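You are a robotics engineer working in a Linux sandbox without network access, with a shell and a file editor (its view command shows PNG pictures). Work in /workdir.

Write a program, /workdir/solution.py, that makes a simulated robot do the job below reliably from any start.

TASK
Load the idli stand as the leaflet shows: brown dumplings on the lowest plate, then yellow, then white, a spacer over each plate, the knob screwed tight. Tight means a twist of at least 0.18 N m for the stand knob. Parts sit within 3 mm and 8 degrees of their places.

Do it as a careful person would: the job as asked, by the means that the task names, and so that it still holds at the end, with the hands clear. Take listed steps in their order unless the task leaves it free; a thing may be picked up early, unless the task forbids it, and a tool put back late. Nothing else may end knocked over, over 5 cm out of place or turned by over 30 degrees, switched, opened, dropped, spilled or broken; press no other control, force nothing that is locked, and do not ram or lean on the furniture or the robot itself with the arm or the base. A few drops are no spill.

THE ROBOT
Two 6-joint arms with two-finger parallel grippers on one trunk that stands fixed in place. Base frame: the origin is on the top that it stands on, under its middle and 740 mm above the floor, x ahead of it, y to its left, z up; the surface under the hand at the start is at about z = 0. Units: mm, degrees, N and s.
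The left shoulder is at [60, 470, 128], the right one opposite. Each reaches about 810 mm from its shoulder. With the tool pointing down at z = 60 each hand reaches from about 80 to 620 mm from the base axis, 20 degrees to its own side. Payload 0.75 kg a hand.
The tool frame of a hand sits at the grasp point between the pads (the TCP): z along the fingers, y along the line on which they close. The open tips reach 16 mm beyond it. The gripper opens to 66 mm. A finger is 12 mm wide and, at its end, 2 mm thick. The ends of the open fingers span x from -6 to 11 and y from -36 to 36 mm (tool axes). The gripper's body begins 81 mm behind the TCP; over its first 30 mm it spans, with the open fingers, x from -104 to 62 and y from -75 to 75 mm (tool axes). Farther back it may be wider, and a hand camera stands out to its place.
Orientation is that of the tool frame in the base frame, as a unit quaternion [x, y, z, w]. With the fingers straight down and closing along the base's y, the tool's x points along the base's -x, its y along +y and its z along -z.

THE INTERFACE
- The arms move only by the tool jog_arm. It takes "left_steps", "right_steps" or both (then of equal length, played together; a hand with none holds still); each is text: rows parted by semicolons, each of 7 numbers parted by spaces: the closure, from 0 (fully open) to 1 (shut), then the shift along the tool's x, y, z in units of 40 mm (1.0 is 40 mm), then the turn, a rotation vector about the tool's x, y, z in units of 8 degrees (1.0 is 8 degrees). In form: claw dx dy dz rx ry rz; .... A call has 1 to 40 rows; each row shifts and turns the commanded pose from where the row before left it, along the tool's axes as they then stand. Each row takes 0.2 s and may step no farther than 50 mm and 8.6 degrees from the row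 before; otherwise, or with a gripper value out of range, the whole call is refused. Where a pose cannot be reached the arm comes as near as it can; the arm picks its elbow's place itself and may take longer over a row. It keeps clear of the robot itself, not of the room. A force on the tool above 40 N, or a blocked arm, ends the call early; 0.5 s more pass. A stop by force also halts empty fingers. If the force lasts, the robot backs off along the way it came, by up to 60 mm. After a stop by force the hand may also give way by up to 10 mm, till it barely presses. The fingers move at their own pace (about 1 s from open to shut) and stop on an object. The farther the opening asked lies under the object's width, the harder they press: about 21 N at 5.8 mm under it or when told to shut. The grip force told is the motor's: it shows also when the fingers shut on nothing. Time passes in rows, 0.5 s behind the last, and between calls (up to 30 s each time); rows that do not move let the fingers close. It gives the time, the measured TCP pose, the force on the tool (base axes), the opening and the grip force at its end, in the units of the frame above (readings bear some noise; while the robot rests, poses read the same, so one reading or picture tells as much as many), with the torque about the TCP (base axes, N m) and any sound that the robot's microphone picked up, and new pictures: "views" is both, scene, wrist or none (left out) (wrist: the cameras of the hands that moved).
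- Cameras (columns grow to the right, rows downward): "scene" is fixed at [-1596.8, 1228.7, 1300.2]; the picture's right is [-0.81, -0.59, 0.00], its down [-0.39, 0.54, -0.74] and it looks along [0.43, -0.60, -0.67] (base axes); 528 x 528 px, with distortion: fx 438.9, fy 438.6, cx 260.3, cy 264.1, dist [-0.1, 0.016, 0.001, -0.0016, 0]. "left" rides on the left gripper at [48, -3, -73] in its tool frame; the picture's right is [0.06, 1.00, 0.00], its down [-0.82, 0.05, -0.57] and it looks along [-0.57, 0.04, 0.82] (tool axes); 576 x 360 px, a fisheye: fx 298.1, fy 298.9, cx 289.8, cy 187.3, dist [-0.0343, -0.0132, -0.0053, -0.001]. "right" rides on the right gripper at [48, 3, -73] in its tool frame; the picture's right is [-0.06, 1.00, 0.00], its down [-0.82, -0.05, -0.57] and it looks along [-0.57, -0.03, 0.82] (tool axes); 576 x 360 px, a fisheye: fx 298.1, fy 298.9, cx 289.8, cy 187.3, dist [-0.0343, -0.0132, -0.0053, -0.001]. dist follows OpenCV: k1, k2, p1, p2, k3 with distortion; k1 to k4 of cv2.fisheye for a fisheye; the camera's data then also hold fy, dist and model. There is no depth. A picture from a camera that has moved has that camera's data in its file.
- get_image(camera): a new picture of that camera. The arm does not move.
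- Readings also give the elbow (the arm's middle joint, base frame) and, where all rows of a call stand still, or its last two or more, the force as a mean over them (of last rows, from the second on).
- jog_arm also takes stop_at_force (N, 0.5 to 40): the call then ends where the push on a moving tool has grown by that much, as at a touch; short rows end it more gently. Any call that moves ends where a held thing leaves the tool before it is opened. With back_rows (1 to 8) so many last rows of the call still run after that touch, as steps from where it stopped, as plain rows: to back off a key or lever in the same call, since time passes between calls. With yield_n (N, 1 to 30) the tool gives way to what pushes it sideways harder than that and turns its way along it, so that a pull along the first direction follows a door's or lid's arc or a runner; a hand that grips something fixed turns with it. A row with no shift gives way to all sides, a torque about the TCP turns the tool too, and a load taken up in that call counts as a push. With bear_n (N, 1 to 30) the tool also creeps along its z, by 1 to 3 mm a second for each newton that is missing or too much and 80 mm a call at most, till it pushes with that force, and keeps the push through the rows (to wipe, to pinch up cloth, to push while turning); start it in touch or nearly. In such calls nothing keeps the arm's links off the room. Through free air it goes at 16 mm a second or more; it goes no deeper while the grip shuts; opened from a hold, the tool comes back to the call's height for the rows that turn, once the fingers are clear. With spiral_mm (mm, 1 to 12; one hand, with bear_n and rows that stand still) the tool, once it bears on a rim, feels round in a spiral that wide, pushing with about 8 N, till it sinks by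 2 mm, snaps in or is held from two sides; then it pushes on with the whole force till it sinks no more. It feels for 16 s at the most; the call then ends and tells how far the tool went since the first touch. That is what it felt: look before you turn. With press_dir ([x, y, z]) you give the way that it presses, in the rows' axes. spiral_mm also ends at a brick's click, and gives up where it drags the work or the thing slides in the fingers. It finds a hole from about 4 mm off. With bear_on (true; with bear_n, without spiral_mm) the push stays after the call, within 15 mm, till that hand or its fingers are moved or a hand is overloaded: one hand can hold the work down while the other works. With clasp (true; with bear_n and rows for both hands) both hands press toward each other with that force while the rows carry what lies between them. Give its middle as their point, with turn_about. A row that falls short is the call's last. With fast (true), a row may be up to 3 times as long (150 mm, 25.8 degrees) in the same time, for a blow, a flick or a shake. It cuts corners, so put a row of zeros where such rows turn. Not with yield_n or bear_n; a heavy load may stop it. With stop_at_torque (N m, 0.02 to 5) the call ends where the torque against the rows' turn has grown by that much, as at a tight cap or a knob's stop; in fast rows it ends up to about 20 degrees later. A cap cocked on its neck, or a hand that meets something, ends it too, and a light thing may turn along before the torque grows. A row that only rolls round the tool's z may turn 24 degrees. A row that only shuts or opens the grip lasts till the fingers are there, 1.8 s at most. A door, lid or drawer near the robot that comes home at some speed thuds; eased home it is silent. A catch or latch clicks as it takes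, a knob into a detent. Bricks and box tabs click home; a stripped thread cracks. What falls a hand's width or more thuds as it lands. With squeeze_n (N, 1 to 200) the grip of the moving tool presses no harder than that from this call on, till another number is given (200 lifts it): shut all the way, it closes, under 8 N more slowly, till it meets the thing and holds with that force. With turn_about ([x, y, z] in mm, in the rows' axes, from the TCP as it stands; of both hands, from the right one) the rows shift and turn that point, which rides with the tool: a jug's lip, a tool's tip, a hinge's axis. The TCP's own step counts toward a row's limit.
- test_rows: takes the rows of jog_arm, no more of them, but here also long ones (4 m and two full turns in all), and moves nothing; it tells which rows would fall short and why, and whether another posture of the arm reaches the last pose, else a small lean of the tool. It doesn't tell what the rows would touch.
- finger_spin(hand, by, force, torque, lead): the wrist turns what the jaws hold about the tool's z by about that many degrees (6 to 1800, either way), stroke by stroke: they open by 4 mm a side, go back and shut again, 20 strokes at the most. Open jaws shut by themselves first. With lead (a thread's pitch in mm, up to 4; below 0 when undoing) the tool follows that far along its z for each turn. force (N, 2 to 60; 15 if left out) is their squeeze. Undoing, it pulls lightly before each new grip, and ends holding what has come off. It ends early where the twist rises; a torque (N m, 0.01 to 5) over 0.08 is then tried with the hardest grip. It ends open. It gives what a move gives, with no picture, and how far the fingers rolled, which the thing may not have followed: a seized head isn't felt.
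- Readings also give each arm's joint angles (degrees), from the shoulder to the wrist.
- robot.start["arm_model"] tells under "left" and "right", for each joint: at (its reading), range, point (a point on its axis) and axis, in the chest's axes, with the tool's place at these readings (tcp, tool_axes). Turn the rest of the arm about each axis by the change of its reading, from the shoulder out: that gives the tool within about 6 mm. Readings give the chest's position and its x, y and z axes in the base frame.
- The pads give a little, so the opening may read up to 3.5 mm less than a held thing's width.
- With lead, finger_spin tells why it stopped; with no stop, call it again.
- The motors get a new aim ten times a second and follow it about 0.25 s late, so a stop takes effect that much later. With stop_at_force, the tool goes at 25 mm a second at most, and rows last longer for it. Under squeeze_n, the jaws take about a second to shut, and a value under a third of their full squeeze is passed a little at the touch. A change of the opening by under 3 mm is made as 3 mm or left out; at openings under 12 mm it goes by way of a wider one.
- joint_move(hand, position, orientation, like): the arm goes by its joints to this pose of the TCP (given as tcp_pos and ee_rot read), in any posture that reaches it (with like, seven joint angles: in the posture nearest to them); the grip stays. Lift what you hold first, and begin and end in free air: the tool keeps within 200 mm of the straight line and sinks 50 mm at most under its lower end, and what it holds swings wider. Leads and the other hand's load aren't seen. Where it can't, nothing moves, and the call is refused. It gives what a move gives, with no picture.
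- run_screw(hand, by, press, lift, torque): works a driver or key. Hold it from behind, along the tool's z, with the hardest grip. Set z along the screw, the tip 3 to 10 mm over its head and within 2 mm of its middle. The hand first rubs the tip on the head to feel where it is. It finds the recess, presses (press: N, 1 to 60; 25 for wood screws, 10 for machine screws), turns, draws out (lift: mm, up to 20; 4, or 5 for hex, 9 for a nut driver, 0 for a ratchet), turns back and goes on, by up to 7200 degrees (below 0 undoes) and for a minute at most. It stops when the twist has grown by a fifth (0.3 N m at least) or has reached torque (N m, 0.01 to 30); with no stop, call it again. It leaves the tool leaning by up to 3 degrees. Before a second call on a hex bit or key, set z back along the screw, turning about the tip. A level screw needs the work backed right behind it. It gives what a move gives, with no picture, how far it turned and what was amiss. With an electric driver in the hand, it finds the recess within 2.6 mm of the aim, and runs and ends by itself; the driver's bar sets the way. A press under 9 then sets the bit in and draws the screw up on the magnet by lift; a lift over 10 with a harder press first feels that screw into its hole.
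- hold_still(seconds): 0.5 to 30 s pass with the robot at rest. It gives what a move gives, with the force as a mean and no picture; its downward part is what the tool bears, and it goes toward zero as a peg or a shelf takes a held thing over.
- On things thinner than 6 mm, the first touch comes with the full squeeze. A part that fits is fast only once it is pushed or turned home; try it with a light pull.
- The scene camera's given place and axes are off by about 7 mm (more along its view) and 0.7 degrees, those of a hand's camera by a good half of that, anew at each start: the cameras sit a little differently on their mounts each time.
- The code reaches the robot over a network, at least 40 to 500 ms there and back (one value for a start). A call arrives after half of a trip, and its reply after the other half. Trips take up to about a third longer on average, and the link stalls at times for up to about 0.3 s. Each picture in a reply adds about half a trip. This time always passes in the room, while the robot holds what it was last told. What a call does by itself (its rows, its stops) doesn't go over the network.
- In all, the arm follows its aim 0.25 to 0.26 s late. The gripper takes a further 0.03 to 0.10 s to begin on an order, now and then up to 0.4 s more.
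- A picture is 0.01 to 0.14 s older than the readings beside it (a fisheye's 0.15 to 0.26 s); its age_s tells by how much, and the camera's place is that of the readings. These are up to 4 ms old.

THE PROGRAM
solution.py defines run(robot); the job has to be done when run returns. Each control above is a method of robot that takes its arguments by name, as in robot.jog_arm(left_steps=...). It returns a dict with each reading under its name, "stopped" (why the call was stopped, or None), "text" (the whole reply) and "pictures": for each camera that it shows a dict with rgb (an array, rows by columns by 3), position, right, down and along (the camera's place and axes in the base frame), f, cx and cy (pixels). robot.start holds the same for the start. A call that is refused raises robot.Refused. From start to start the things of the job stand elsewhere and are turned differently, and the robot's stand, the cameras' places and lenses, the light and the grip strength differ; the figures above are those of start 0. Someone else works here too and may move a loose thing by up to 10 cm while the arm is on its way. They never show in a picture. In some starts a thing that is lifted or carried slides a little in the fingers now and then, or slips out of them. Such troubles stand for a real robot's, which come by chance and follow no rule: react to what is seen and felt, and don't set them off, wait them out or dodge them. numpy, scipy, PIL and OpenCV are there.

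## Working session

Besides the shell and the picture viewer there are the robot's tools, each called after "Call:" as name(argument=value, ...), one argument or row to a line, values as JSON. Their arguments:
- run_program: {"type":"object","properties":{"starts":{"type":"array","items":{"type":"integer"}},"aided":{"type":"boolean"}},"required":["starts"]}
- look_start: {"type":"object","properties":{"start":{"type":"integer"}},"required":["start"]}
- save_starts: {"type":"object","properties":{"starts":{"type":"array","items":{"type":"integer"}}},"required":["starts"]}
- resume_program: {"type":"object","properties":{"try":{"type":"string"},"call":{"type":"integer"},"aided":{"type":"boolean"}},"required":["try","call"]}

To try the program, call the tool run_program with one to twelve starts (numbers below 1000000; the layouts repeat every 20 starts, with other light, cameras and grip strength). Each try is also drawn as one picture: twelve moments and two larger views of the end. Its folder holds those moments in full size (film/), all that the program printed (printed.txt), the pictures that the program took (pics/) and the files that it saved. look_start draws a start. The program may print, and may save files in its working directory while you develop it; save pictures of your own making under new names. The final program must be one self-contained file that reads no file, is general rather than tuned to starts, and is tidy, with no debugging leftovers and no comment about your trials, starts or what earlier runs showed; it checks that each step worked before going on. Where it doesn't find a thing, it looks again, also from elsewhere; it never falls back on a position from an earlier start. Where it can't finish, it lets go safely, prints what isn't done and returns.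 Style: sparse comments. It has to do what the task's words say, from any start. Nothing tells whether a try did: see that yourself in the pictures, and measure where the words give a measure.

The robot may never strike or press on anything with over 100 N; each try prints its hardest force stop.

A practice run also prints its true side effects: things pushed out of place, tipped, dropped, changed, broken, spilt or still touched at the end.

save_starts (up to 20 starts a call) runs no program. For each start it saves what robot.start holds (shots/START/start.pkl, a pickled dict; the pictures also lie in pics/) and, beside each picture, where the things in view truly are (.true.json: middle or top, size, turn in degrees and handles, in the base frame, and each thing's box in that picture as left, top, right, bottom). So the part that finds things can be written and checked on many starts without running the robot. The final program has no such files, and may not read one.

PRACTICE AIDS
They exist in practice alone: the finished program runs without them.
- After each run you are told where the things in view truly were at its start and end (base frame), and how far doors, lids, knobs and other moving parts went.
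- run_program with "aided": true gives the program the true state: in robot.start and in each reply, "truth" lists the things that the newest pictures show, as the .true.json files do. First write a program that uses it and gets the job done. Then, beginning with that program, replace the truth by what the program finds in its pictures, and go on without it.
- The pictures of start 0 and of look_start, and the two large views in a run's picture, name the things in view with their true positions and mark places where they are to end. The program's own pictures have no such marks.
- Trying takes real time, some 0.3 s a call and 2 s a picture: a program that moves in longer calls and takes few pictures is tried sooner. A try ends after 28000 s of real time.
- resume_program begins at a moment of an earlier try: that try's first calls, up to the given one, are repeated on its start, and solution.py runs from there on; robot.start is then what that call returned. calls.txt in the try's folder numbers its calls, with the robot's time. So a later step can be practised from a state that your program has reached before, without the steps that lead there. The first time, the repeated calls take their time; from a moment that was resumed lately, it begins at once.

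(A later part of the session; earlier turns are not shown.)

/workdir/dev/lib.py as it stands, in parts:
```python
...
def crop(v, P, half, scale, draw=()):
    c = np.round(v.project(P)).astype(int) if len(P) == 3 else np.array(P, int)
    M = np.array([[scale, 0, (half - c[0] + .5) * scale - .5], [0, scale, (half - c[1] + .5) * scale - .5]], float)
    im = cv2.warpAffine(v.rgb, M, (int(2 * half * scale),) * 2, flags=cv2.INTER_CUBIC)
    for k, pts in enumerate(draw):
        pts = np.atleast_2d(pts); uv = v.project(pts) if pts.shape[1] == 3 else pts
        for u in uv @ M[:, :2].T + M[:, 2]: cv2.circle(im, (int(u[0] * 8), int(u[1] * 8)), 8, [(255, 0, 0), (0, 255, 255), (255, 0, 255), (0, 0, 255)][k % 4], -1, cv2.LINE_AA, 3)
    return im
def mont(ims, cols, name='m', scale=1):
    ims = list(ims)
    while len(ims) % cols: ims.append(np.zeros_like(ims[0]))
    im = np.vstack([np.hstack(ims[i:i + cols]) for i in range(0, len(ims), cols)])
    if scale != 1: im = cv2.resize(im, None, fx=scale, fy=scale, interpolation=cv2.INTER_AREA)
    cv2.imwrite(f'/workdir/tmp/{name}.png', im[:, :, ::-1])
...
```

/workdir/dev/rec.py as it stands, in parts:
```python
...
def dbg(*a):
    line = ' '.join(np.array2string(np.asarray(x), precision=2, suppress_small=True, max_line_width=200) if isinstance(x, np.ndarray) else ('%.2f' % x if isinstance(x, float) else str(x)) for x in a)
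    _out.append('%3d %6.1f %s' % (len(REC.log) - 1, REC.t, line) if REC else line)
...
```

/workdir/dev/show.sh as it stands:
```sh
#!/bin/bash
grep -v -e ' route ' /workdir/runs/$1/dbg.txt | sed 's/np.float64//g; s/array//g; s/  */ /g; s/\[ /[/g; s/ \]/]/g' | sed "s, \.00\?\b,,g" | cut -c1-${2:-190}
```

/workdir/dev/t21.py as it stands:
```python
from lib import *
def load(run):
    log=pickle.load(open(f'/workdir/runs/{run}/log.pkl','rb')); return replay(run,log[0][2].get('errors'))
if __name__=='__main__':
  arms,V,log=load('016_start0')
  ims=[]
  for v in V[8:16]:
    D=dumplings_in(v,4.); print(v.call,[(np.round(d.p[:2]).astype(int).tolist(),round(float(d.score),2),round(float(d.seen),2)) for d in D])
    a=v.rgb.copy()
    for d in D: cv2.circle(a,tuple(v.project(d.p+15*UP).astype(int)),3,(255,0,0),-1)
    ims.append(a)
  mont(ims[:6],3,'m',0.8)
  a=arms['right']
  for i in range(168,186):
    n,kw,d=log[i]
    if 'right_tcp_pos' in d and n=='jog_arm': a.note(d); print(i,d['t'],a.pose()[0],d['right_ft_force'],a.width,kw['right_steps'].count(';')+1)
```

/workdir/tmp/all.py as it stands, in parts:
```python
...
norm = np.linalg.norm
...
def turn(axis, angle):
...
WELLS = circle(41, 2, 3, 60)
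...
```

```bash
cd /workdir; for s in 102 101; do echo == $s; dev/show.sh 031_start$s 150 | awk '/leave knob/{f=1} f' | grep -v -e settled -e stroke -e 'knob grip' -e SNAP | head -62; done
```

```text
== 102
609 962.4 leave knob [-0.16 0.17 -0.] miss [-0.61 -1.48 2.71] T(-0.3 1.6 0.6 t0)
616 976.6 sight right plate [-0.34 -0.5 0.] 0.69 0.99 -89.94 9 0.90 T(-0.4 0.8 0.0 y-0 t0)
620 985.2 on rod knob [-0.96 0.72 -0.71] 0.69 1.00 33.96 [4.26 -0. -0.07] T(0.6 0.1 0.2 t0)
625 991.2 friction 0.05
701 1174.3 sight right plate [-1.84 0.66 0.] 0.70 0.99 -115.06 12 0.98 T(-0.5 0.1 0.0 y-0 t0)
705 1179.5 on rod knob [0.47 0.06 2.36] 0.76 1.00 -4.53 [4.61 -0.01 -0.05] T(-1.0 1.0 -2.9 t0)
710 1186.4 friction 0.06
718 1196.5 wrench 0.26 29.60 3.95 [-0.1 0.3 -0.]
719 1197.5 wrench 0.23 29.60 11.77 [0.2 0.6 0.09]
720 1198.5 wrench 0.14 29.20 20.25 [-0.2 -0. -0.11]
721 1199.5 wrench 0.18 29.20 27.95 [-0.39 0.11 -0.07]
722 1200.5 wrench 0.20 29.20 35.89 [-0.49 0. -0.08]
723 1201.6 wrench 0.16 29.20 43.82 [-0.69 -0.4 -0.07]
729 1210.0 sight right plate [-0.19 -0.28 0.] 0.70 0.99 -152.20 12 1.00 T(-1.3 0.3 0.0 y-0 t0)
733 1215.8 on rod knob [-1.75 -0.48 4.84] 0.85 1.00 -0.57 [4.06 0. -0.1] T(1.5 0.8 -5.3 t0)
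738 1222.4 friction 0.06
749 1242.4 press [6.58 -5.84 29.67] [2.5, -1.5, 17.4]
750 1243.4 wrench 0.19 29.60 45.40 [-0.5 -0. -0.13]
751 1244.4 wrench 0.17 29.60 53.01 [-0.6 -0.01 -0.14]
752 1245.4 wrench 0.19 29.60 60.91 [-0.6 0.09 -0.15]
753 1246.5 wrench 0.23 29.60 69.07 [-0.6 0.19 -0.15]
754 1247.5 wrench 0.23 29.60 76.90 [-0.61 0.29 -0.15]
755 1248.5 wrench 0.26 29.60 85.06 [-0.9 0.39 -0.27]
756 1249.5 wrench 0.27 29.20 92.71 [-0.91 0.39 -0.28]
757 1250.5 wrench 0.31 29.20 100.79 [-0.8 0.5 -0.27]
758 1251.5 wrench 0.34 29.20 108.64 [-0.81 0.49 -0.29]
759 1252.6 wrench 0.34 29.20 116.57 [-0.8 0.5 -0.36]
760 1253.7 wrench 0.37 29.20 124.83 [-0.7 0.6 -0.37]
770 1274.1 sight right plate [-0.37 -0.28 0.] 0.68 0.99 -153.45 12 0.68 T(-0.9 -0.4 0.0 y0 t0)
770 1274.1 inspect [0.62 0.14 0.] 0.36 1.00 white off -1.5 -0.6 z 141 tilt 0
770 1274.1 SETBACK the dumpling has shifted in its well 
781 1292.5 examine dumpling [327.97 -12.16 122.27] 3
818 1361.5 examine dumpling [326.57 -21.92 128.8] 3
830 1382.9 no view right [140. 63.08 10.] -37.32 -8 270
844 1406.1 SETBACK a dumpling is not to be found 
883 1473.4 examine dumpling [325.1 -28. 128.8] 3
916 1530.4 SETBACK a dumpling is not to be found 
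917 1532.8 draw short 4 [32.62 27.08 19.33 11.1 2.29 -7.22 -17.63 -29.22 -42.51 -58.64 -71.26 -125. -125. -125. -125.]
943 1581.9 examine dumpling [331.53 -26.24 128.8] 3
986 1656.0 SETBACK a dumpling is not to be found 
987 1658.4 draw short 9 [33.13 33.78 34.43 35.09 35.74 36.05 28.53 20.59 12.14 3.1 -6.69 -17.41 -29.4 -43.2 -60.15]
1024 1728.9 examine dumpling [328.06 -22.49 128.8] 3
1036 1752.7 no view right [140. 49.01 10.] -35.35 -8 270
1049 1776.3 SETBACK a dumpling is not to be found 
1075 1826.3 examine dumpling [334.22 -20.91 128.8] 3
1116 1905.9 SETBACK a dumpling is not to be found 
1117 1908.3 draw short 2 [23.14 15.24 6.83 -2.21 -12.03 -22.84 -35. -49.2 -68.17 -125. -125. -125. -125. -125. -125.]
1134 1938.0 examine dumpling [326.63 -10.06 128.8] 3
1184 2029.2 SETBACK a dumpling is not to be found 
1202 2058.5 examine dumpling [327.1 -8.9 128.8] 3
1237 2124.5 no view right [140. 65.18 10.] -31.38 -8 270
1250 2147.6 SETBACK a dumpling is not to be found 
1293 2232.9 no view right [140. 66.35 10.] -41.32 -8 270
1306 2256.4 SETBACK a dumpling is not to be found 
1341 2322.8 examine dumpling [326.4 -29.27 128.8] 3
1358 2352.7 no view right [140. 66.35 10.] -32.35 -8 270
1371 2376.8 SETBACK a dumpling is not to be found 
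1434 2490.8 SETBACK a dumpling is not to be found 
1435 2493.2 draw short 8 [32.78 33.44 34.09 34.74 35.4 32.18 24.48 16.32 7.61 -1.76 -11.96 -23.23 -35.98 -51.01 -71.94]
1456 2531.4 examine dumpling [325.23 -17.45 128.8] 3
1503 2612.9 SETBACK a dumpling is not to be found 
1504 2615.3 draw short 9 [30.88 31.53 32.19 32.84 33.49 34.15 30.13 22.27 13.92 5. -4.64 -15.17 -26.88 -40.27 -56.39]
== 101
603 896.7 leave knob [0.16 -0.09 -2.28] miss [0.24 1. -0.26] T(0.2 1.2 2.8 t0)
610 910.7 sight right plate [-0.26 0.11 0.] 0.76 0.98 91.08 12 -0.07 T(0.4 0.2 0.0 y-0 t0)
614 918.7 on rod knob [1.54 -0.16 1.56] 0.78 1.00 31.11 [3.91 0.03 -0.06] T(-1.2 0.3 -2.1 t0)
619 924.1 friction 0.07
698 1101.9 sight right plate [-0.3 -0.88 0.] 0.73 0.98 85.01 12 -0.24 T(-0.4 0.0 0.0 y-0 t0)
702 1107.1 on rod knob [-1.55 0.55 3.03] 0.80 1.00 -1.91 [3.88 0.03 -0.07] T(2.2 -0.5 -3.5 t0)
707 1113.0 friction 0.06
718 1132.3 press [3.62 -6.4 29.23] [0.6, -0.9, 15.1]
719 1133.3 wrench 0.18 29.50 80.33 [-0. -0.11 -0.2]
720 1134.2 wrench 0.19 29.50 88.28 [-0. -0. -0.2]
721 1135.1 wrench 0.22 29.50 96.09 [-0. -0. -0.3]
722 1136.0 wrench 0.27 29.50 104.35 [-0. 0. -0.28]
723 1136.8 wrench 0.26 29.50 112.15 [0.1 0.11 -0.28]
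724 1137.8 wrench 0.32 29.70 120.03 [0.1 0. -0.28]
725 1138.7 wrench 0.31 29.70 128.06 [0.3 0. -0.58]
726 1139.6 wrench 0.33 29.70 135.86 [0.2 -0.1 -0.59]
727 1140.6 wrench 0.36 29.80 144.14 [0.1 -0.4 -0.58]
737 1160.5 sight right plate [-0.51 -0.47 0.] 0.74 0.99 83.76 12 -0.18 T(0.2 -0.5 0.0 y0 t0)
737 1160.5 inspect [6.1 -1.91 0.] 0.35 1.00 white off -1.5 1.3 z 141 tilt 0
737 1160.5 SETBACK the dumpling has shifted in its well 
748 1177.7 examine dumpling [385.57 -85.23 122.31] 3 [384.56 -84.78 123.05] 123.05 0.00 22.48 0.57 [5.07 0.05 -0.1] T(-0.5 0.5 -0.8 t0)
748 1177.7 choose right dumpling 15.72 15.72 25.00 25.00 0
753 1185.7 refind dumpling [0.24 0.19 0.] 0.64 1.00 T(-0.7 0.3 -0.8 t0)
755 1191.4 shut 31.80 [-0.55 -1.15 -2.3]
758 1194.3 inhand dumpling [-0.1 -0.02 2.56] [0. -0. -0.] 0.59 0.59 T(-1.1 0.0 1.9 t1)
761 1197.2 inhand dumpling [-0.28 -0.37 -0.21] [0. -0. -0.] 0.43 0.43 T(-0.8 0.1 1.3 t0)
761 1197.2 sight right plate [-0.04 -0.3 0.] 0.37 0.66 83.98 8 -0.68 T(-0.1 -0.3 0.0 y-0 t0)
763 1200.5 leave dumpling [0.25 -0.4 2.57] miss [0.22 -0.3 0.] T(-1.7 0.4 2.3 t0)
767 1204.9 sight right plate [0.1 -0.15 0.] 0.47 0.70 84.17 8 -0.63 T(-0.3 -0.0 0.0 y-0 t0)
767 1204.9 refind dumpling [-0.21 -2. 0.] 0.59 1.00 T(-0.5 0.1 0.9 t0)
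767 1204.9 RESULT white [-0.21 -2. 0.] white off -0.5 -1.7 z 141 tilt 0
773 1212.6 shut 33.30 [0.61 -1.79 0.41]
779 1219.3 leave dumpling [0.06 -0.3 0.55] miss [0.06 -0.29 0.] T(-0.6 -0.5 0.3 t0)
783 1223.9 sight right plate [-0.02 0.23 0.] 0.48 0.67 83.98 8 -0.50 T(-0.2 -0.4 0.0 y-0 t0)
783 1223.9 refind dumpling [0.06 -0.54 0.] 0.62 1.00 T(-0.8 -0.7 0.9 t0)
783 1223.9 RESULT white [0.06 -0.54 0.] white off -0.5 -0.7 z 141 tilt 0
787 1229.3 sight right plate [-0.12 0.13 0.] 0.74 0.98 83.70 12 -0.32 T(0.3 -0.5 0.0 y0 t0)
787 1229.3 inspect [0.83 -0.58 0.] 0.64 1.00 white off 1.2 -1.1 z 141 tilt 0
787 1229.3 inspect [0.63 -1.73 0.] 0.85 1.00 white off 0.3 -1.2 z 141 tilt 0
787 1229.3 inspect [5.66 -3.12 0.] 0.35 1.00 white off -0.5 -0.7 z 141 tilt 0
787 1229.3 SETBACK the dumpling has shifted in its well 
798 1246.4 examine dumpling [385.5 -85.36 122.33] 3
813 1270.2 examine dumpling [384.44 -83.68 128.8] 3 [385.01 -85.92 123.01] 123.01 0.00 -1.06 0.57 [5.06 0.05 -0.1] T(0.1 -0.4 -0.7 t0)
813 1270.2 choose right dumpling 15.72 15.72 25.00 25.00 0
818 1277.7 refind dumpling [-0. -0. 0.] 0.64 1.00 T(0.1 -0.4 -0.7 t0)
821 1283.6 shut 33.30 [-0.36 -0.41 -0.59]
824 1286.5 inhand dumpling [-1.1 0.12 2.91] [0. -0. 0.] 0.58 0.52 T(-0.6 -0.1 2.1 t0)
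827 1289.4 inhand dumpling [-0.21 -0.2 -0.66] [-0. 0. 0.] 0.49 0.49 T(-0.9 -0.6 1.9 t0)
827 1289.4 sight right plate [-0.09 0.02 0.] 0.38 0.66 83.96 8 -0.62 T(0.1 -0.4 0.0 y-0 t0)
828 1291.8 leave dumpling [0.54 0.14 2.35] miss [0.56 0.25 0.] T(-0.8 -0.4 1.3 t0)
832 1296.2 sight right plate [0.26 0.14 0.] 0.48 0.70 83.88 8 -0.76 T(-0.3 -0.7 0.0 y-0 t0)
832 1296.2 refind dumpling [0. 0. 0.] 0.59 1.00 T(-0.8 -0.5 1.0 t0)
832 1296.2 RESULT white [0. 0. 0.] white off -0.5 0.3 z 141 tilt 0
836 1301.6 sight right plate [-0.46 -0.39 0.] 0.73 0.99 83.81 12 -0.52 T(0.5 -0.3 0.0 y0 t0)
836 1301.6 inspect [0.92 -0.76 0.] 0.61 1.00 white off 1.2 -1.1 z 141 tilt 0
836 1301.6 inspect [0.63 -2.19 0.] 0.85 1.00 white off 0.3 -2.2 z 141 tilt 0
836 1301.6 inspect [5.73 -2.14 0.] 0.36 1.00 white off -0.5 0.3 z 141 tilt 0
836 1301.6 SETBACK the dumpling has shifted in its well 
847 1318.9 examine dumpling [385.18 -85.51 122.12] 3 [385.49 -84.77 122.65] 122.65 0.00 22.41 0.57 [5.08 0.05 -0.1] T(-0.4 -0.5 -0.4 t0)
847 1318.9 choose right dumpling 15.72 15.72 25.00 25.00 0
852 1327.0 refind dumpling [-0.27 -0.49 0.] 0.66 1.00 T(-0.1 -0.1 -0.4 t0)
854 1332.9 shut 31.40 [-1.57 -0.67 -0.43]
```

```bash
cd /workdir/dev; cat > t38.py <<'E'
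from t21 import *
ims=[]
for run,calls in (('031_start102',(770,)),('031_start101',(737,)),('031_start104',None),('031_start112',None)):
    arms,V,log=load(run)
    if calls is None:
        calls=[int(l.split()[0]) for l in open(f'/workdir/runs/{run}/dbg.txt') if 'SETBACK the dumpling has shifted' in l][:1]
    for c in calls:
        v=max((v for v in V if v.call<=c and v.arm.side=='right'),key=lambda v:v.call)
        st=[t for t in v.truth if 'plate' in t['name']]; st=max(st,key=lambda t:t['centre'][2])
        print(run,v.call,v.p.round(),st['centre'])
        ims.append(crop(v,np.array(st['centre'],float),110,3))
mont(ims,2)
E
python3 t38.py; for s in 104 112; do ./show.sh 031_start$s 150 | grep -B2 -A1 'SETBACK' | head -40; done
```

```text
031_start102 770 [ 249. -102.  345.] [292.0, -29.0, 134.0]
031_start101 737 [ 289. -166.  345.] [345.0, -101.0, 134.0]
031_start104 791 [245. -99. 338.] [287.0, -31.0, 134.0]
031_start112 899 [ 255. -133.  346.] [301.0, -63.0, 134.0]
791 1323.3 sight right plate [-0.08 -0.33 0.] 0.72 1.00 -155.14 11 0.18 T(-0.6 -0.1 0.0 y0 t0)
791 1323.3 inspect [1.07 0.04 0.] 0.30 1.00 white off -0.2 -1.3 z 141 tilt 0
791 1323.3 SETBACK the dumpling has shifted in its well 
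793 1327.6 SNAP 793 16
--
802 1341.7 SNAP 802 16
841 1411.9 no view right [140. 64.75 10.] -29.92 -8 270
854 1434.7 SETBACK a dumpling is not to be found 
857 1440.7 SNAP 857 16
872 1464.3 examine dumpling [324.82 -7.19 128.8] 3
923 1554.3 SETBACK a dumpling is not to be found 
926 1560.4 SNAP 926 16
965 1625.2 no view right [140. 68.05 10.] -46.98 -8 270
978 1647.1 SETBACK a dumpling is not to be found 
981 1653.0 SNAP 981 16
1035 1742.8 SETBACK a dumpling is not to be found 
1038 1748.9 SNAP 1038 16
1091 1839.7 SETBACK a dumpling is not to be found 
1094 1845.8 SNAP 1094 16
1109 1869.2 examine dumpling [325.24 -6.93 128.8] 3
1142 1926.6 no view right [140. 68.05 10.] -36.78 -8 270
1155 1948.3 SETBACK a dumpling is not to be found 
1158 1954.4 SNAP 1158 16
1173 1977.0 examine dumpling [324.33 -7.24 128.8] 3
1180 1992.0 no view right [270.24 88.34 10.] -48.08 -8 270
1217 2053.8 SETBACK a dumpling is not to be found 
1220 2059.9 SNAP 1220 16
1259 2130.4 no view right [140. 68.01 10.] -33.22 -8 270
1272 2154.2 SETBACK a dumpling is not to be found 
1275 2160.1 SNAP 1275 16
1290 2183.0 examine dumpling [325.74 -9.06 128.8] 3
1322 2240.2 no view right [140. 68.01 10.] -39.20 -8 270
1336 2264.5 SETBACK a dumpling is not to be found 
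1339 2270.6 SNAP 1339 16
1376 2337.7 no view right [140. 66.18 10.] -42.22 -8 270
1389 2360.2 SETBACK a dumpling is not to be found 
1392 2366.2 SNAP 1392 16
1431 2434.3 no view right [140. 66.18 10.] -49.58 -8 270
1444 2457.6 SETBACK a dumpling is not to be found 
1447 2463.6 SNAP 1447 16
286 395.9 shut 17.60 [1.72 -0.93 0.07]
287 398.0 HALT stopped in row 5 (left hand): the held thing left the tool; the commanded pose is now the measured one []
288 399.1 SETBACK the left hand was stopped: stopped in row 5 (left hand): the held thing left the tool; the commanded pose is now the measured one 
291 405.1 SNAP 291 6
--
899 1253.8 sight right plate [0.07 -0.39 0.] 0.70 1.00 -166.38 11 -0.55 T(0.1 0.7 0.0 y-0 t0)
899 1253.8 inspect [1.06 1.63 0.] 0.39 1.00 white off 1.1 0.8 z 141 tilt 0
899 1253.8 SETBACK the dumpling has shifted in its well 
901 1257.2 SNAP 901 16
--
942 1309.4 sight right plate [0.17 -0.47 0.] 0.70 0.99 -166.43 11 -0.54 T(-0.0 1.0 0.0 y-0 t0)
942 1309.4 inspect [2.41 -2.03 0.] 0.61 1.00 white off 2.0 -3.0 z 141 tilt 0
942 1309.4 SETBACK the dumpling has shifted in its well 
944 1312.8 SNAP 944 16
--
990 1372.5 sight right plate [-0. 0.27 0.] 0.70 0.99 -166.33 11 -0.42 T(-0.0 0.8 0.0 y-0 t0)
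990 1372.5 inspect [2.49 -1.79 0.] 0.89 1.00 white off 3.0 -1.8 z 141 tilt 0
990 1372.5 SETBACK the dumpling has shifted in its well 
992 1376.0 SNAP 992 16
--
1034 1427.9 sight right plate [0.12 0.09 0.] 0.70 1.00 -166.40 11 -0.35 T(0.1 0.7 0.0 y-0 t0)
1034 1427.9 inspect [1.36 0.66 0.] 0.39 1.00 white off 1.1 -0.2 z 141 tilt 0
1034 1427.9 SETBACK the dumpling has shifted in its well 
1036 1431.3 SNAP 1036 16
--
1045 1443.6 SNAP 1045 16
1079 1497.8 examine dumpling [333.04 -60.13 128.8] 3
1110 1547.0 SETBACK a dumpling is not to be found 
1113 1552.0 SNAP 1113 16
1146 1606.8 examine dumpling [335.87 -67.65 128.8] 3
1161 1628.7 no view right [140. 15.12 10.] -32.20 -8 270
1174 1647.5 SETBACK a dumpling is not to be found 
1175 1649.3 draw short 13 [28.55 29.2 29.85 30.51 31.16 31.82 32.47 31.37 26.84 22.18 17.38 12.41 7.24 1.86 -3.79]
```

View /workdir/tmp/m.png

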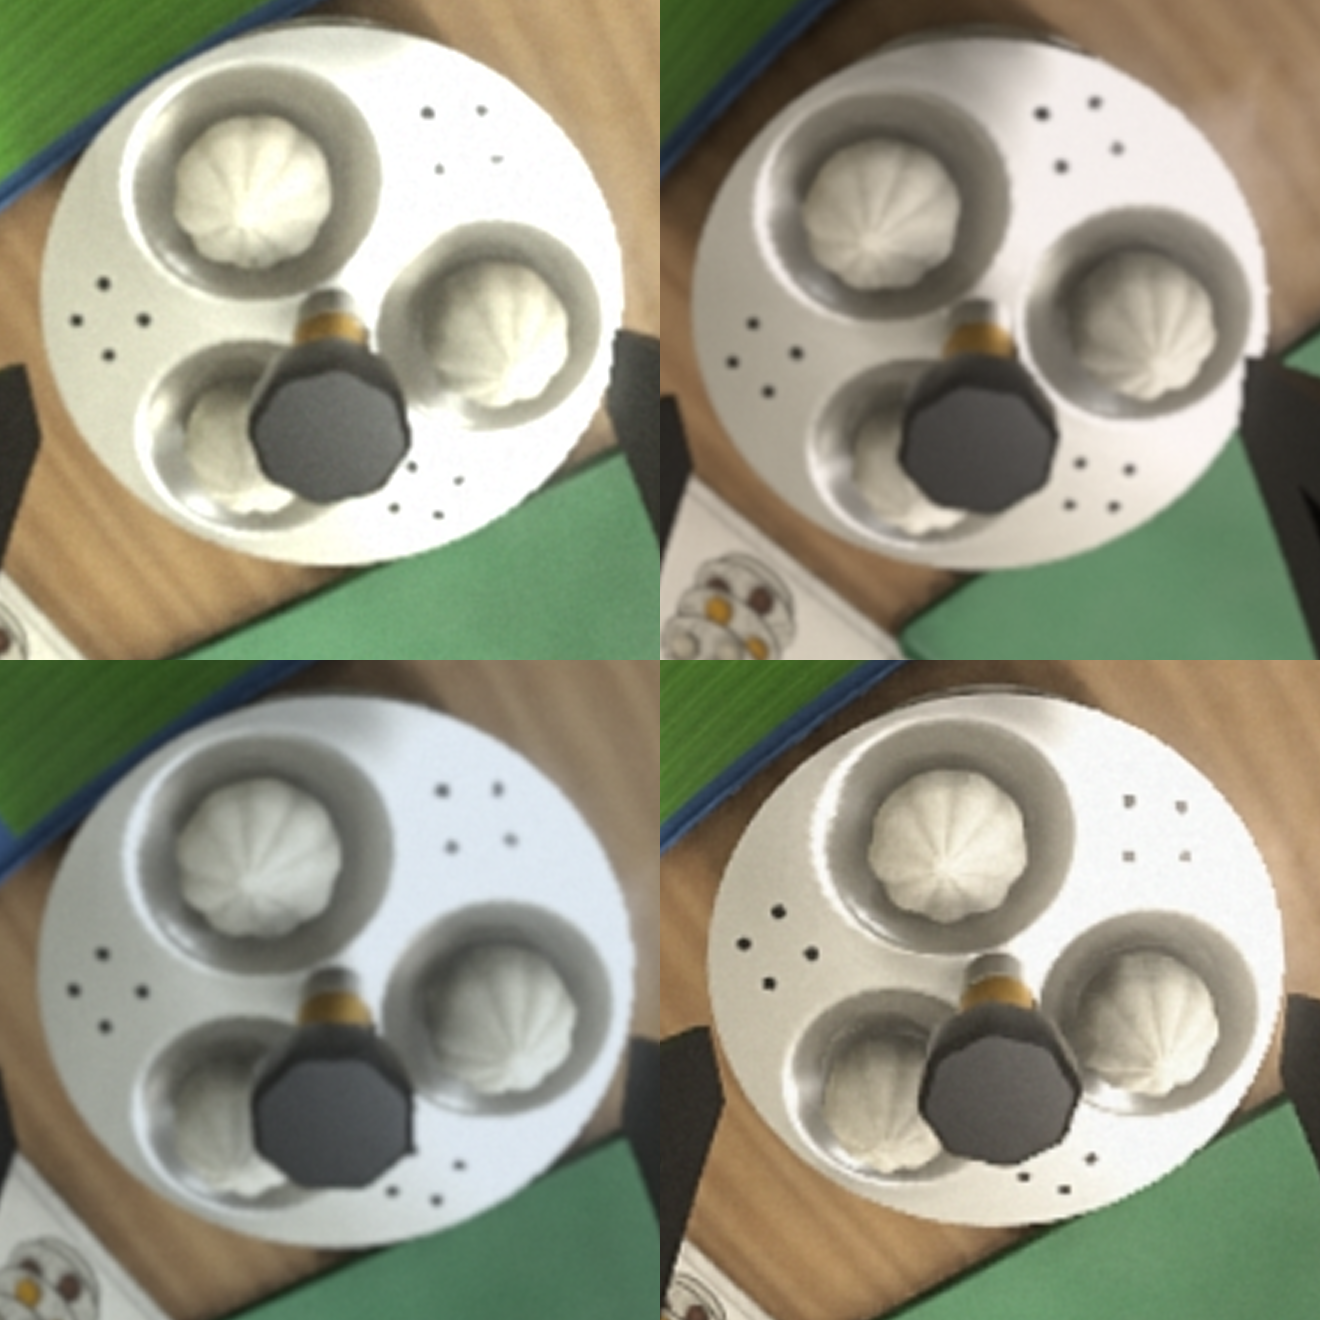

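```bash
cd /workdir/dev; cat t29.py | head -40; ./show.sh 031_start112 150 | awk '$1>=899 && $1<=1034' | grep -E 'RESULT|refind|examine|leave|choose|inspect|shut'; ./show.sh 031_start105 150 | awk '/leave knob/{f=1} f' | grep -v -e settled -e stroke -e 'knob grip' -e SNAP -e 'no view' | head -24
```

```text
import re,glob,sys,numpy as np
np.set_printoptions(precision=1,suppress=True,linewidth=200)
num=lambda s:[float(x) for x in re.findall(r'-?\d+\.?\d*',s)]
A=[]
for f in sorted(sum((glob.glob('/workdir/runs/%s*/dbg.txt'%r) for r in sys.argv[1:]),[])):
    for l in open(f):
        if 'choose right dumpling' in l: v=num(l); h,p=v[-2],v[-1]; first=True
        if 'leave dumpling' in l: lv=num(l)
        if 'RESULT' in l:
            v=num(l); c,s=np.cos(np.radians(h)),np.sin(np.radians(h)); M=np.array([[c,s],[-s,c]])
            if len(v)<9: continue
            A.append([h,p,first,*M@lv[2:4],lv[4],*M@v[2:4],*M@v[5:7],v[7]%50]); first=False
A=np.array(A); print('heading pitch first | before(2) z | est(2) | true(2) z'); print(A[np.argsort(A[:,1])])
print(A.mean(0),A.std(0))
899 1253.8 inspect [1.06 1.63 0.] 0.39 1.00 white off 1.1 0.8 z 141 tilt 0
910 1269.6 examine dumpling [339.31 -52.61 122.05] 3 [340.68 -51.33 122.8] 122.80 0.00 21.84 0.56 [5.31 0.05 -0.12] T(-0.4 0.2 -0.5 t0)
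910 1269.6 choose right dumpling 15.49 15.49 15.00 15.00 0
915 1278.0 refind dumpling [-0. -0. 0.] 0.77 1.00 T(-0.4 0.2 -0.5 t0)
922 1286.8 shut 33.00 [0.09 -0.53 0.04]
933 1297.2 leave dumpling [-0.22 -1.01 1.54] miss [-0.19 -0.95 0.] T(0.2 2.0 -0.8 t0)
937 1301.5 refind dumpling [0.2 0.52 0.] 0.67 1.00 T(-0.4 -0.4 1.0 t0)
937 1301.5 RESULT white [0.2 0.52 0.] white off 0.1 -0.2 z 141 tilt 0
942 1309.4 inspect [2.41 -2.03 0.] 0.61 1.00 white off 2.0 -3.0 z 141 tilt 0
953 1325.2 examine dumpling [271.3 -32.87 121.56] 3 [273.26 -35.35 123.31] 123.31 0.00 -1.02 0.64 [5.4 0.03 -0.1] T(0.0 0.6 -1.0 t0)
953 1325.2 choose right dumpling 15.10 15.04 135.00 135.00 0
958 1332.0 refind dumpling [0. 0. 0.] 0.58 1.00 T(0.0 0.6 -1.0 t0)
962 1338.2 shut 33.90 [0.84 -1.8 0.12]
971 1347.1 leave dumpling [-0.06 -0.35 3.27] miss [-0.09 -0.24 0.] T(1.1 -0.4 4.1 t0)
975 1351.1 refind dumpling [0.27 -1.48 0.] 0.59 1.00 T(0.8 0.1 0.9 t0)
975 1351.1 RESULT white [0.27 -1.48 0.] white off 1.0 -2.0 z 141 tilt 0
978 1356.0 shut 32.50 [-0.81 0.12 -1.65]
982 1360.3 leave dumpling [-0.74 -0.39 3.67] miss [-0.67 -0.36 0.] T(1.6 0.2 0.2 t1)
986 1364.4 refind dumpling [-0.74 -0.34 0.] 0.65 1.00 T(0.9 0.5 0.7 t0)
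986 1364.4 RESULT white [-0.74 -0.34 0.] white off -0.0 -1.0 z 141 tilt 0
990 1372.5 inspect [2.49 -1.79 0.] 0.89 1.00 white off 3.0 -1.8 z 141 tilt 0
1001 1387.4 examine dumpling [288.01 -101.75 122.41] 3 [290.24 -103.75 123.91] 123.91 0.00 1.32 0.77 [5.33 0.04 -0.11] T(0.6 1.3 -1.6 t0)
1001 1387.4 choose right dumpling 15.26 15.61 75.00 75.00 0
1005 1392.6 refind dumpling [-0. -0. 0.] 0.80 1.00 T(0.6 1.3 -1.6 t0)
1008 1398.6 shut 32.20 [0.84 -0.35 -0.22]
1015 1405.7 leave dumpling [-0.32 -0.08 4.] miss [-0.37 -0.1 0.] T(-0.5 1.2 -1.7 t0)
1019 1409.8 refind dumpling [-1.29 0.94 0.] 0.80 1.00 T(0.3 0.1 0.2 t0)
1019 1409.8 RESULT white [-1.29 0.94 0.] white off -1.0 0.2 z 141 tilt 0
1023 1415.7 shut 31.60 [-0.36 0.3 -0.41]
1026 1419.3 leave dumpling [-0.23 0.54 3.91] miss [-0.29 0.58 0.] T(-0.7 0.6 -0.8 t0)
1030 1423.4 refind dumpling [-0.86 0.67 0.] 0.80 1.00 T(0.1 0.4 0.2 t0)
1030 1423.4 RESULT white [-0.86 0.67 0.] white off -1.0 0.2 z 141 tilt 0
1034 1427.9 inspect [1.36 0.66 0.] 0.39 1.00 white off 1.1 -0.2 z 141 tilt 0
628 981.7 leave knob [-0.04 0.06 -0.7] miss [-0.4 -1.02 1.51] T(-0.0 1.1 0.2 t0)
635 995.2 sight right plate [0.16 0.04 0.] 0.69 0.99 -29.65 11 0.47 T(-0.4 0.2 0.0 y0 t0)
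639 1003.9 on rod knob [2.08 0.9 5.1] 0.81 1.00 32.15 [4.29 0.05 -0.07] T(-2.4 -0.7 -5.6 t0)
644 1009.8 friction 0.08
729 1205.1 sight right plate [-1.33 -2.35 0.] 0.73 0.99 -13.32 12 0.46 T(-0.1 -0.4 0.0 y-0 t0)
733 1209.8 on rod knob [0.55 0.92 0.49] 0.77 1.00 -0.93 [4.76 0.04 -0.05] T(-0.7 -0.3 -1.0 t0)
733 1209.8 SETBACK the knob is not on the rod 
739 1218.5 on rod knob [-0.23 -0.5 -4.22] 0.85 1.00 3.27 [4.83 0.05 -0.06] T(0.1 1.1 -3.3 t0)
742 1222.7 on rod knob [0.75 -0.28 -4.74] 0.74 1.00 9.09 [5.17 0.04 -0.04] T(-0.9 0.9 -2.8 t0)
794 1319.8 SETBACK a knob is not to be found 
800 1329.6 on rod knob [-0.06 -0.57 -4.43] 0.85 1.00 1.64 [4.79 0.05 -0.06] T(-0.1 1.2 -3.1 t0)
803 1333.7 on rod knob [0.86 -0.25 -4.81] 0.75 1.00 4.93 [5.14 0.04 -0.04] T(-1.0 0.9 -2.7 t0)
833 1392.0 examine knob [328.3 5.51 124.5] 3
868 1465.9 SETBACK a knob is not to be found 
921 1560.1 SETBACK a knob is not to be found 
922 1562.5 draw short 11 [40. 40. 40. 40. 40. 40. 40. 40. 36.72 26.73 15.97 4.28 -8.61 -23.14 -40.1]
974 1656.7 SETBACK a knob is not to be found 
975 1659.1 draw short 11 [40. 40. 40. 40. 40. 40. 40. 40. 38.78 28.91 18.31 6.81 -5.82 -20. -36.39]
1028 1756.1 SETBACK a knob is not to be found 
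1029 1758.5 draw short 10 [40. 40. 40. 40. 40. 40. 40. 35.32 25.33 14.58 2.88 -10.04 -24.62 -41.69 -63.12]
1080 1848.1 SETBACK a knob is not to be found 
1081 1850.5 draw short 12 [40. 40. 40. 40. 40. 40. 40. 40. 40. 36.69 26.59 15.73 3.91 -9.15 -23.89]
1138 1948.9 SETBACK a knob is not to be found 
1139 1951.3 draw short 12 [40. 40. 40. 40. 40. 40. 40. 40. 40. 36.76 26.67 15.81 4. -9.04 -23.77]
```

```bash
cd /workdir/dev; cat > t39.py <<'E'
from lib import *
# dumpling offsets in the plate frame (radial, tangential), around the knob stage
for run in sys.argv[1:]:
    log=pickle.load(open(f'/workdir/runs/{run}/log.pkl','rb'))
    ev={}
    for l in open(f'/workdir/runs/{run}/dbg.txt'):
        w=l.split()
        if len(w)>3 and w[0].isdigit() and (w[2] in('press','SETBACK') or w[2]=='leave' and w[3] in('knob','spacer','plate')): ev[int(w[0])]=' '.join(w[2:4])
    last=None; print('==',run); stop=0
    start=[k for k in ev if ev[k]=='leave spacer'][-1]-45
    for i,(n,kw,d) in enumerate(log):
        if i<start: continue
        if i in ev:
            print('   ',i,ev[i])
            if 'SETBACK' in ev[i]: break
        T=d.get('truth')
        if not T or n!='get_image': continue
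        P=[t for t in T if 'plate' in t['name']]; out=[]
        for t in T:
            if 'dumpl' in t['name']:
                p=[p for p in P if abs(p['centre'][2]+8-t['centre'][2])<5]
                if not p: continue
                p=p[0]; v=turn(2,-np.radians(p['yaw']+90))@(np.array(t['centre'])-p['centre'])
                k=norm((v-WELLS)[:,:2],axis=1).argmin(); e=turn(2,-np.radians(60+120*k))@(v-WELLS[k])
                out.append('%s%d(%4.1f %4.1f)'%(t['name'][0],k,e[0],e[1]))
        top=max(P,key=lambda p:p['centre'][2]) if P else None
        s=' '.join(sorted(out,reverse=True))
        if s!=last and top: print(i,top['centre'][:2],[p['yaw'] for p in sorted(P,key=lambda p:p['centre'][2])],s)
        last=s
E
python3 t39.py 031_start112 031_start102 031_start101 | cut -c1-220
```

```text
== 031_start112
617 [303.0, -62.0] [-1.0, -59.0, 1.0] y2( 0.1  2.2) y0(-0.0 -0.7) w2( 1.7  1.2) w0(-1.6 -1.0) b2(-1.6  1.0) b1( 0.0 -0.3) b0(-0.2  0.0)
626 [303.0, -62.0] [-1.0, -59.0, 1.0] y2( 0.1  2.2) y0(-0.0 -0.7) w2( 1.7  1.2) w1(-1.0 -0.7) w0(-1.6 -1.0) b2(-1.6  1.0) b1( 0.0 -0.3) b0(-0.2  0.0)
643 [303.0, -62.0] [-1.0, -59.0, 1.0] y2( 0.1  2.2) y1(-0.2 -0.0) y0(-0.0 -0.7) w2( 1.7  1.2) w1(-1.0 -0.7) w0(-1.6 -1.0) b2(-1.6  1.0) b1( 0.0 -0.3) b0(-0.2  0.0)
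647 [303.0, -62.0] [-1.0, -59.0, 1.0] y2( 0.1  2.2) y0(-0.0 -0.7) w2( 1.7  1.2) w1(-1.0 -0.7) w0(-1.6 -1.0) b2(-1.6  1.0) b1( 0.0 -0.3) b0(-0.2  0.0)
    662 leave spacer
    697 leave knob
704 [303.0, -62.0] [-1.0, -59.0, 1.0] y2( 0.1  2.2) y0(-0.0 -0.7) w2( 1.7  1.2) w1(-1.0 -0.7) w0(-0.7 -0.5) b2(-1.6  1.0) b1( 0.0 -0.3) b0(-0.2  0.0)
794 [302.0, -63.0] [-17.0, -75.0, -16.0] y2( 0.7  2.1) y0(-0.5 -0.5) w2( 0.7  2.0) w1(-1.2 -1.1) w0(-0.7 -0.0) b2(-1.0 -0.0) b1( 0.8  0.2) b0(-1.4 -0.0)
    813 press [
832 [301.0, -63.0] [-18.0, -75.0, -16.0] y2( 0.0  1.4) y0( 0.5 -0.3) w2( 1.4  0.8) w1(-1.2 -1.1) w0(-1.4 -0.7) b2(-0.8  1.7) b1(-0.2  0.6) b0(-0.6 -0.0)
    852 press [
865 [301.0, -63.0] [-18.0, -76.0, -17.0] y2(-0.0  2.1) y0(-0.5  0.2) w2( 1.2  0.5) w1(-0.2 -0.1) w0(-1.4 -0.0) b2(-1.0  0.7) b1( 1.1 -0.0) b0(-0.6 -0.0)
    886 press [
    899 SETBACK the
== 031_start102
532 [295.0, -28.0] [-60.0, 120.0, -60.0] y2( 0.7 -0.2) y1(-0.2  0.7) w2(-0.7  0.2) w1( 2.0  0.6) w0(-1.0  1.0) b2(-0.3  1.5) b0( 0.0  1.0)
541 [295.0, -28.0] [-60.0, 120.0, -60.0] y2( 0.7 -0.2) y1(-0.2  0.7) w2(-0.7  0.2) w1( 0.7  0.2) w0(-1.0  1.0) b2(-0.3  1.5) b0( 0.0  1.0)
551 [295.0, -28.0] [-60.0, 120.0, -60.0] y2( 0.7 -0.2) y1(-0.2  0.7) w2(-0.7  0.2) w1( 0.7  0.2) w0(-1.0  1.0) b2(-0.3  1.5) b1(-1.2 -1.0) b0( 0.0  1.0)
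559 [295.0, -28.0] [-60.0, 120.0, -60.0] y2( 0.7 -0.2) y1(-0.2  0.7) y0( 0.0  0.0) w2(-0.7  0.2) w1( 0.7  0.2) w0(-1.0  1.0) b2(-0.3  1.5) b1(-1.2 -1.0) b0( 0.0  1.0)
563 [295.0, -28.0] [-60.0, 120.0, -60.0] y2( 0.7 -0.2) y1(-0.2  0.7) w2(-0.7  0.2) w1( 0.7  0.2) w0(-1.0  1.0) b2(-0.3  1.5) b0( 0.0  1.0)
    573 leave spacer
573 [295.0, -28.0] [-60.0, 120.0, -60.0] y2( 0.2  0.7) y1(-0.2  0.7) w2(-0.7  0.2) w1( 0.7  0.2) w0(-1.0  1.0) b2(-1.2  1.0) b0( 0.0  1.0)
    609 leave knob
616 [295.0, -28.0] [-60.0, 120.0, -60.0] y2( 0.2  0.7) y1(-0.2  0.7) w2(-1.6 -0.3) w1( 0.7  0.2) w0(-2.0  1.0) b2(-0.7  0.2) b0( 0.0  1.0)
701 [293.0, -28.0] [-85.0, 95.0, -85.0] y2(-1.0  1.3) y1( 0.1 -0.6) w2(-0.8 -0.1) w1( 0.2  0.4) w0(-1.6  0.7) b2(-1.0  1.3) b0( 0.2  1.6)
729 [292.0, -28.0] [-121.0, 59.0, -122.0] y2( 0.0 -0.3) y1( 0.3 -0.8) w2(-1.0  0.4) w1(-0.2  0.7) w0(-1.6 -0.5) b2( 1.0 -0.3) b0( 0.2  0.0)
    749 press [
    770 SETBACK the
== 031_start101
531 [346.0, -99.0] [0.0, -58.0, 1.0] y2( 0.6  0.6) y0( 0.0 -0.4) w0( 0.2 -0.0) b2( 0.2 -0.7) b1(-1.0  1.0) b0(-1.6 -0.3)
535 [346.0, -99.0] [0.0, -58.0, 1.0] y0( 0.0 -0.4) w2(-0.5  1.3) w0( 0.2 -0.0) b2( 0.2 -0.7) b0(-1.6 -0.3)
540 [346.0, -99.0] [0.0, -58.0, 1.0] y0( 0.0 -0.4) w2(-0.5  1.3) w1(-1.0 -0.7) w0( 0.2 -0.0) b2( 0.2 -0.7) b0(-1.6 -0.3)
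550 [346.0, -99.0] [0.0, -58.0, 1.0] y0( 0.0 -0.4) w2(-0.5  1.3) w1(-1.0 -0.7) w0( 0.2 -0.0) b2( 0.2 -0.7) b1(-1.0  1.0) b0(-1.6 -0.3)
557 [346.0, -99.0] [0.0, -58.0, 1.0] y1( 0.3  0.1) y0( 0.0 -0.4) w2(-0.5  1.3) w1(-1.0 -0.7) w0( 0.2 -0.0) b2( 0.2 -0.7) b1(-1.0  1.0) b0(-1.6 -0.3)
561 [346.0, -99.0] [0.0, -58.0, 1.0] y0( 0.0 -0.4) w2(-0.5  1.3) w1(-1.0 -0.7) w0( 0.2 -0.0) b2( 0.2 -0.7) b0(-1.6 -0.3)
569 [346.0, -99.0] [0.0, -58.0, 1.0] y0( 0.0 -0.4) w2(-0.5  1.3) w1(-1.0  0.3) w0( 0.2 -0.0) b2( 0.2 -0.7) b0(-1.6 -0.3)
    572 leave spacer
576 [346.0, -99.0] [0.0, -58.0, 2.0] y0( 0.0 -0.4) w2(-0.5  0.6) w1(-1.0 -0.4) w0( 0.2 -0.8) b2( 0.2 -0.7) b0(-1.6 -0.3)
586 [346.0, -99.0] [0.0, -58.0, 2.0] y0( 0.0 -0.4) w2(-0.5  0.6) w1(-1.0 -0.4) w0( 0.2 -0.8) b2( 0.2 -0.7) b1(-1.0  1.0) b0(-1.6 -0.3)
592 [346.0, -99.0] [0.0, -58.0, 2.0] y0( 0.0 -0.4) w2(-0.5  0.6) w1(-1.0 -0.4) w0( 0.2 -0.8) b2( 0.2 -0.7) b0(-1.6 -0.3)
    603 leave knob
610 [346.0, -99.0] [0.0, -58.0, 1.0] y0( 0.0 -0.4) w2(-1.0  0.5) w1(-0.0 -0.7) w0( 0.2 -0.0) b2( 0.2 -0.7) b0(-1.6 -0.3)
698 [345.0, -100.0] [-6.0, -64.0, -5.0] y0( 0.2 -1.1) w2( 0.1  0.7) w1(-0.9  0.5) w0(-0.2 -0.7) b2(-0.7 -0.4) b0(-1.6  0.2)
    718 press [
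    737 SETBACK the
```

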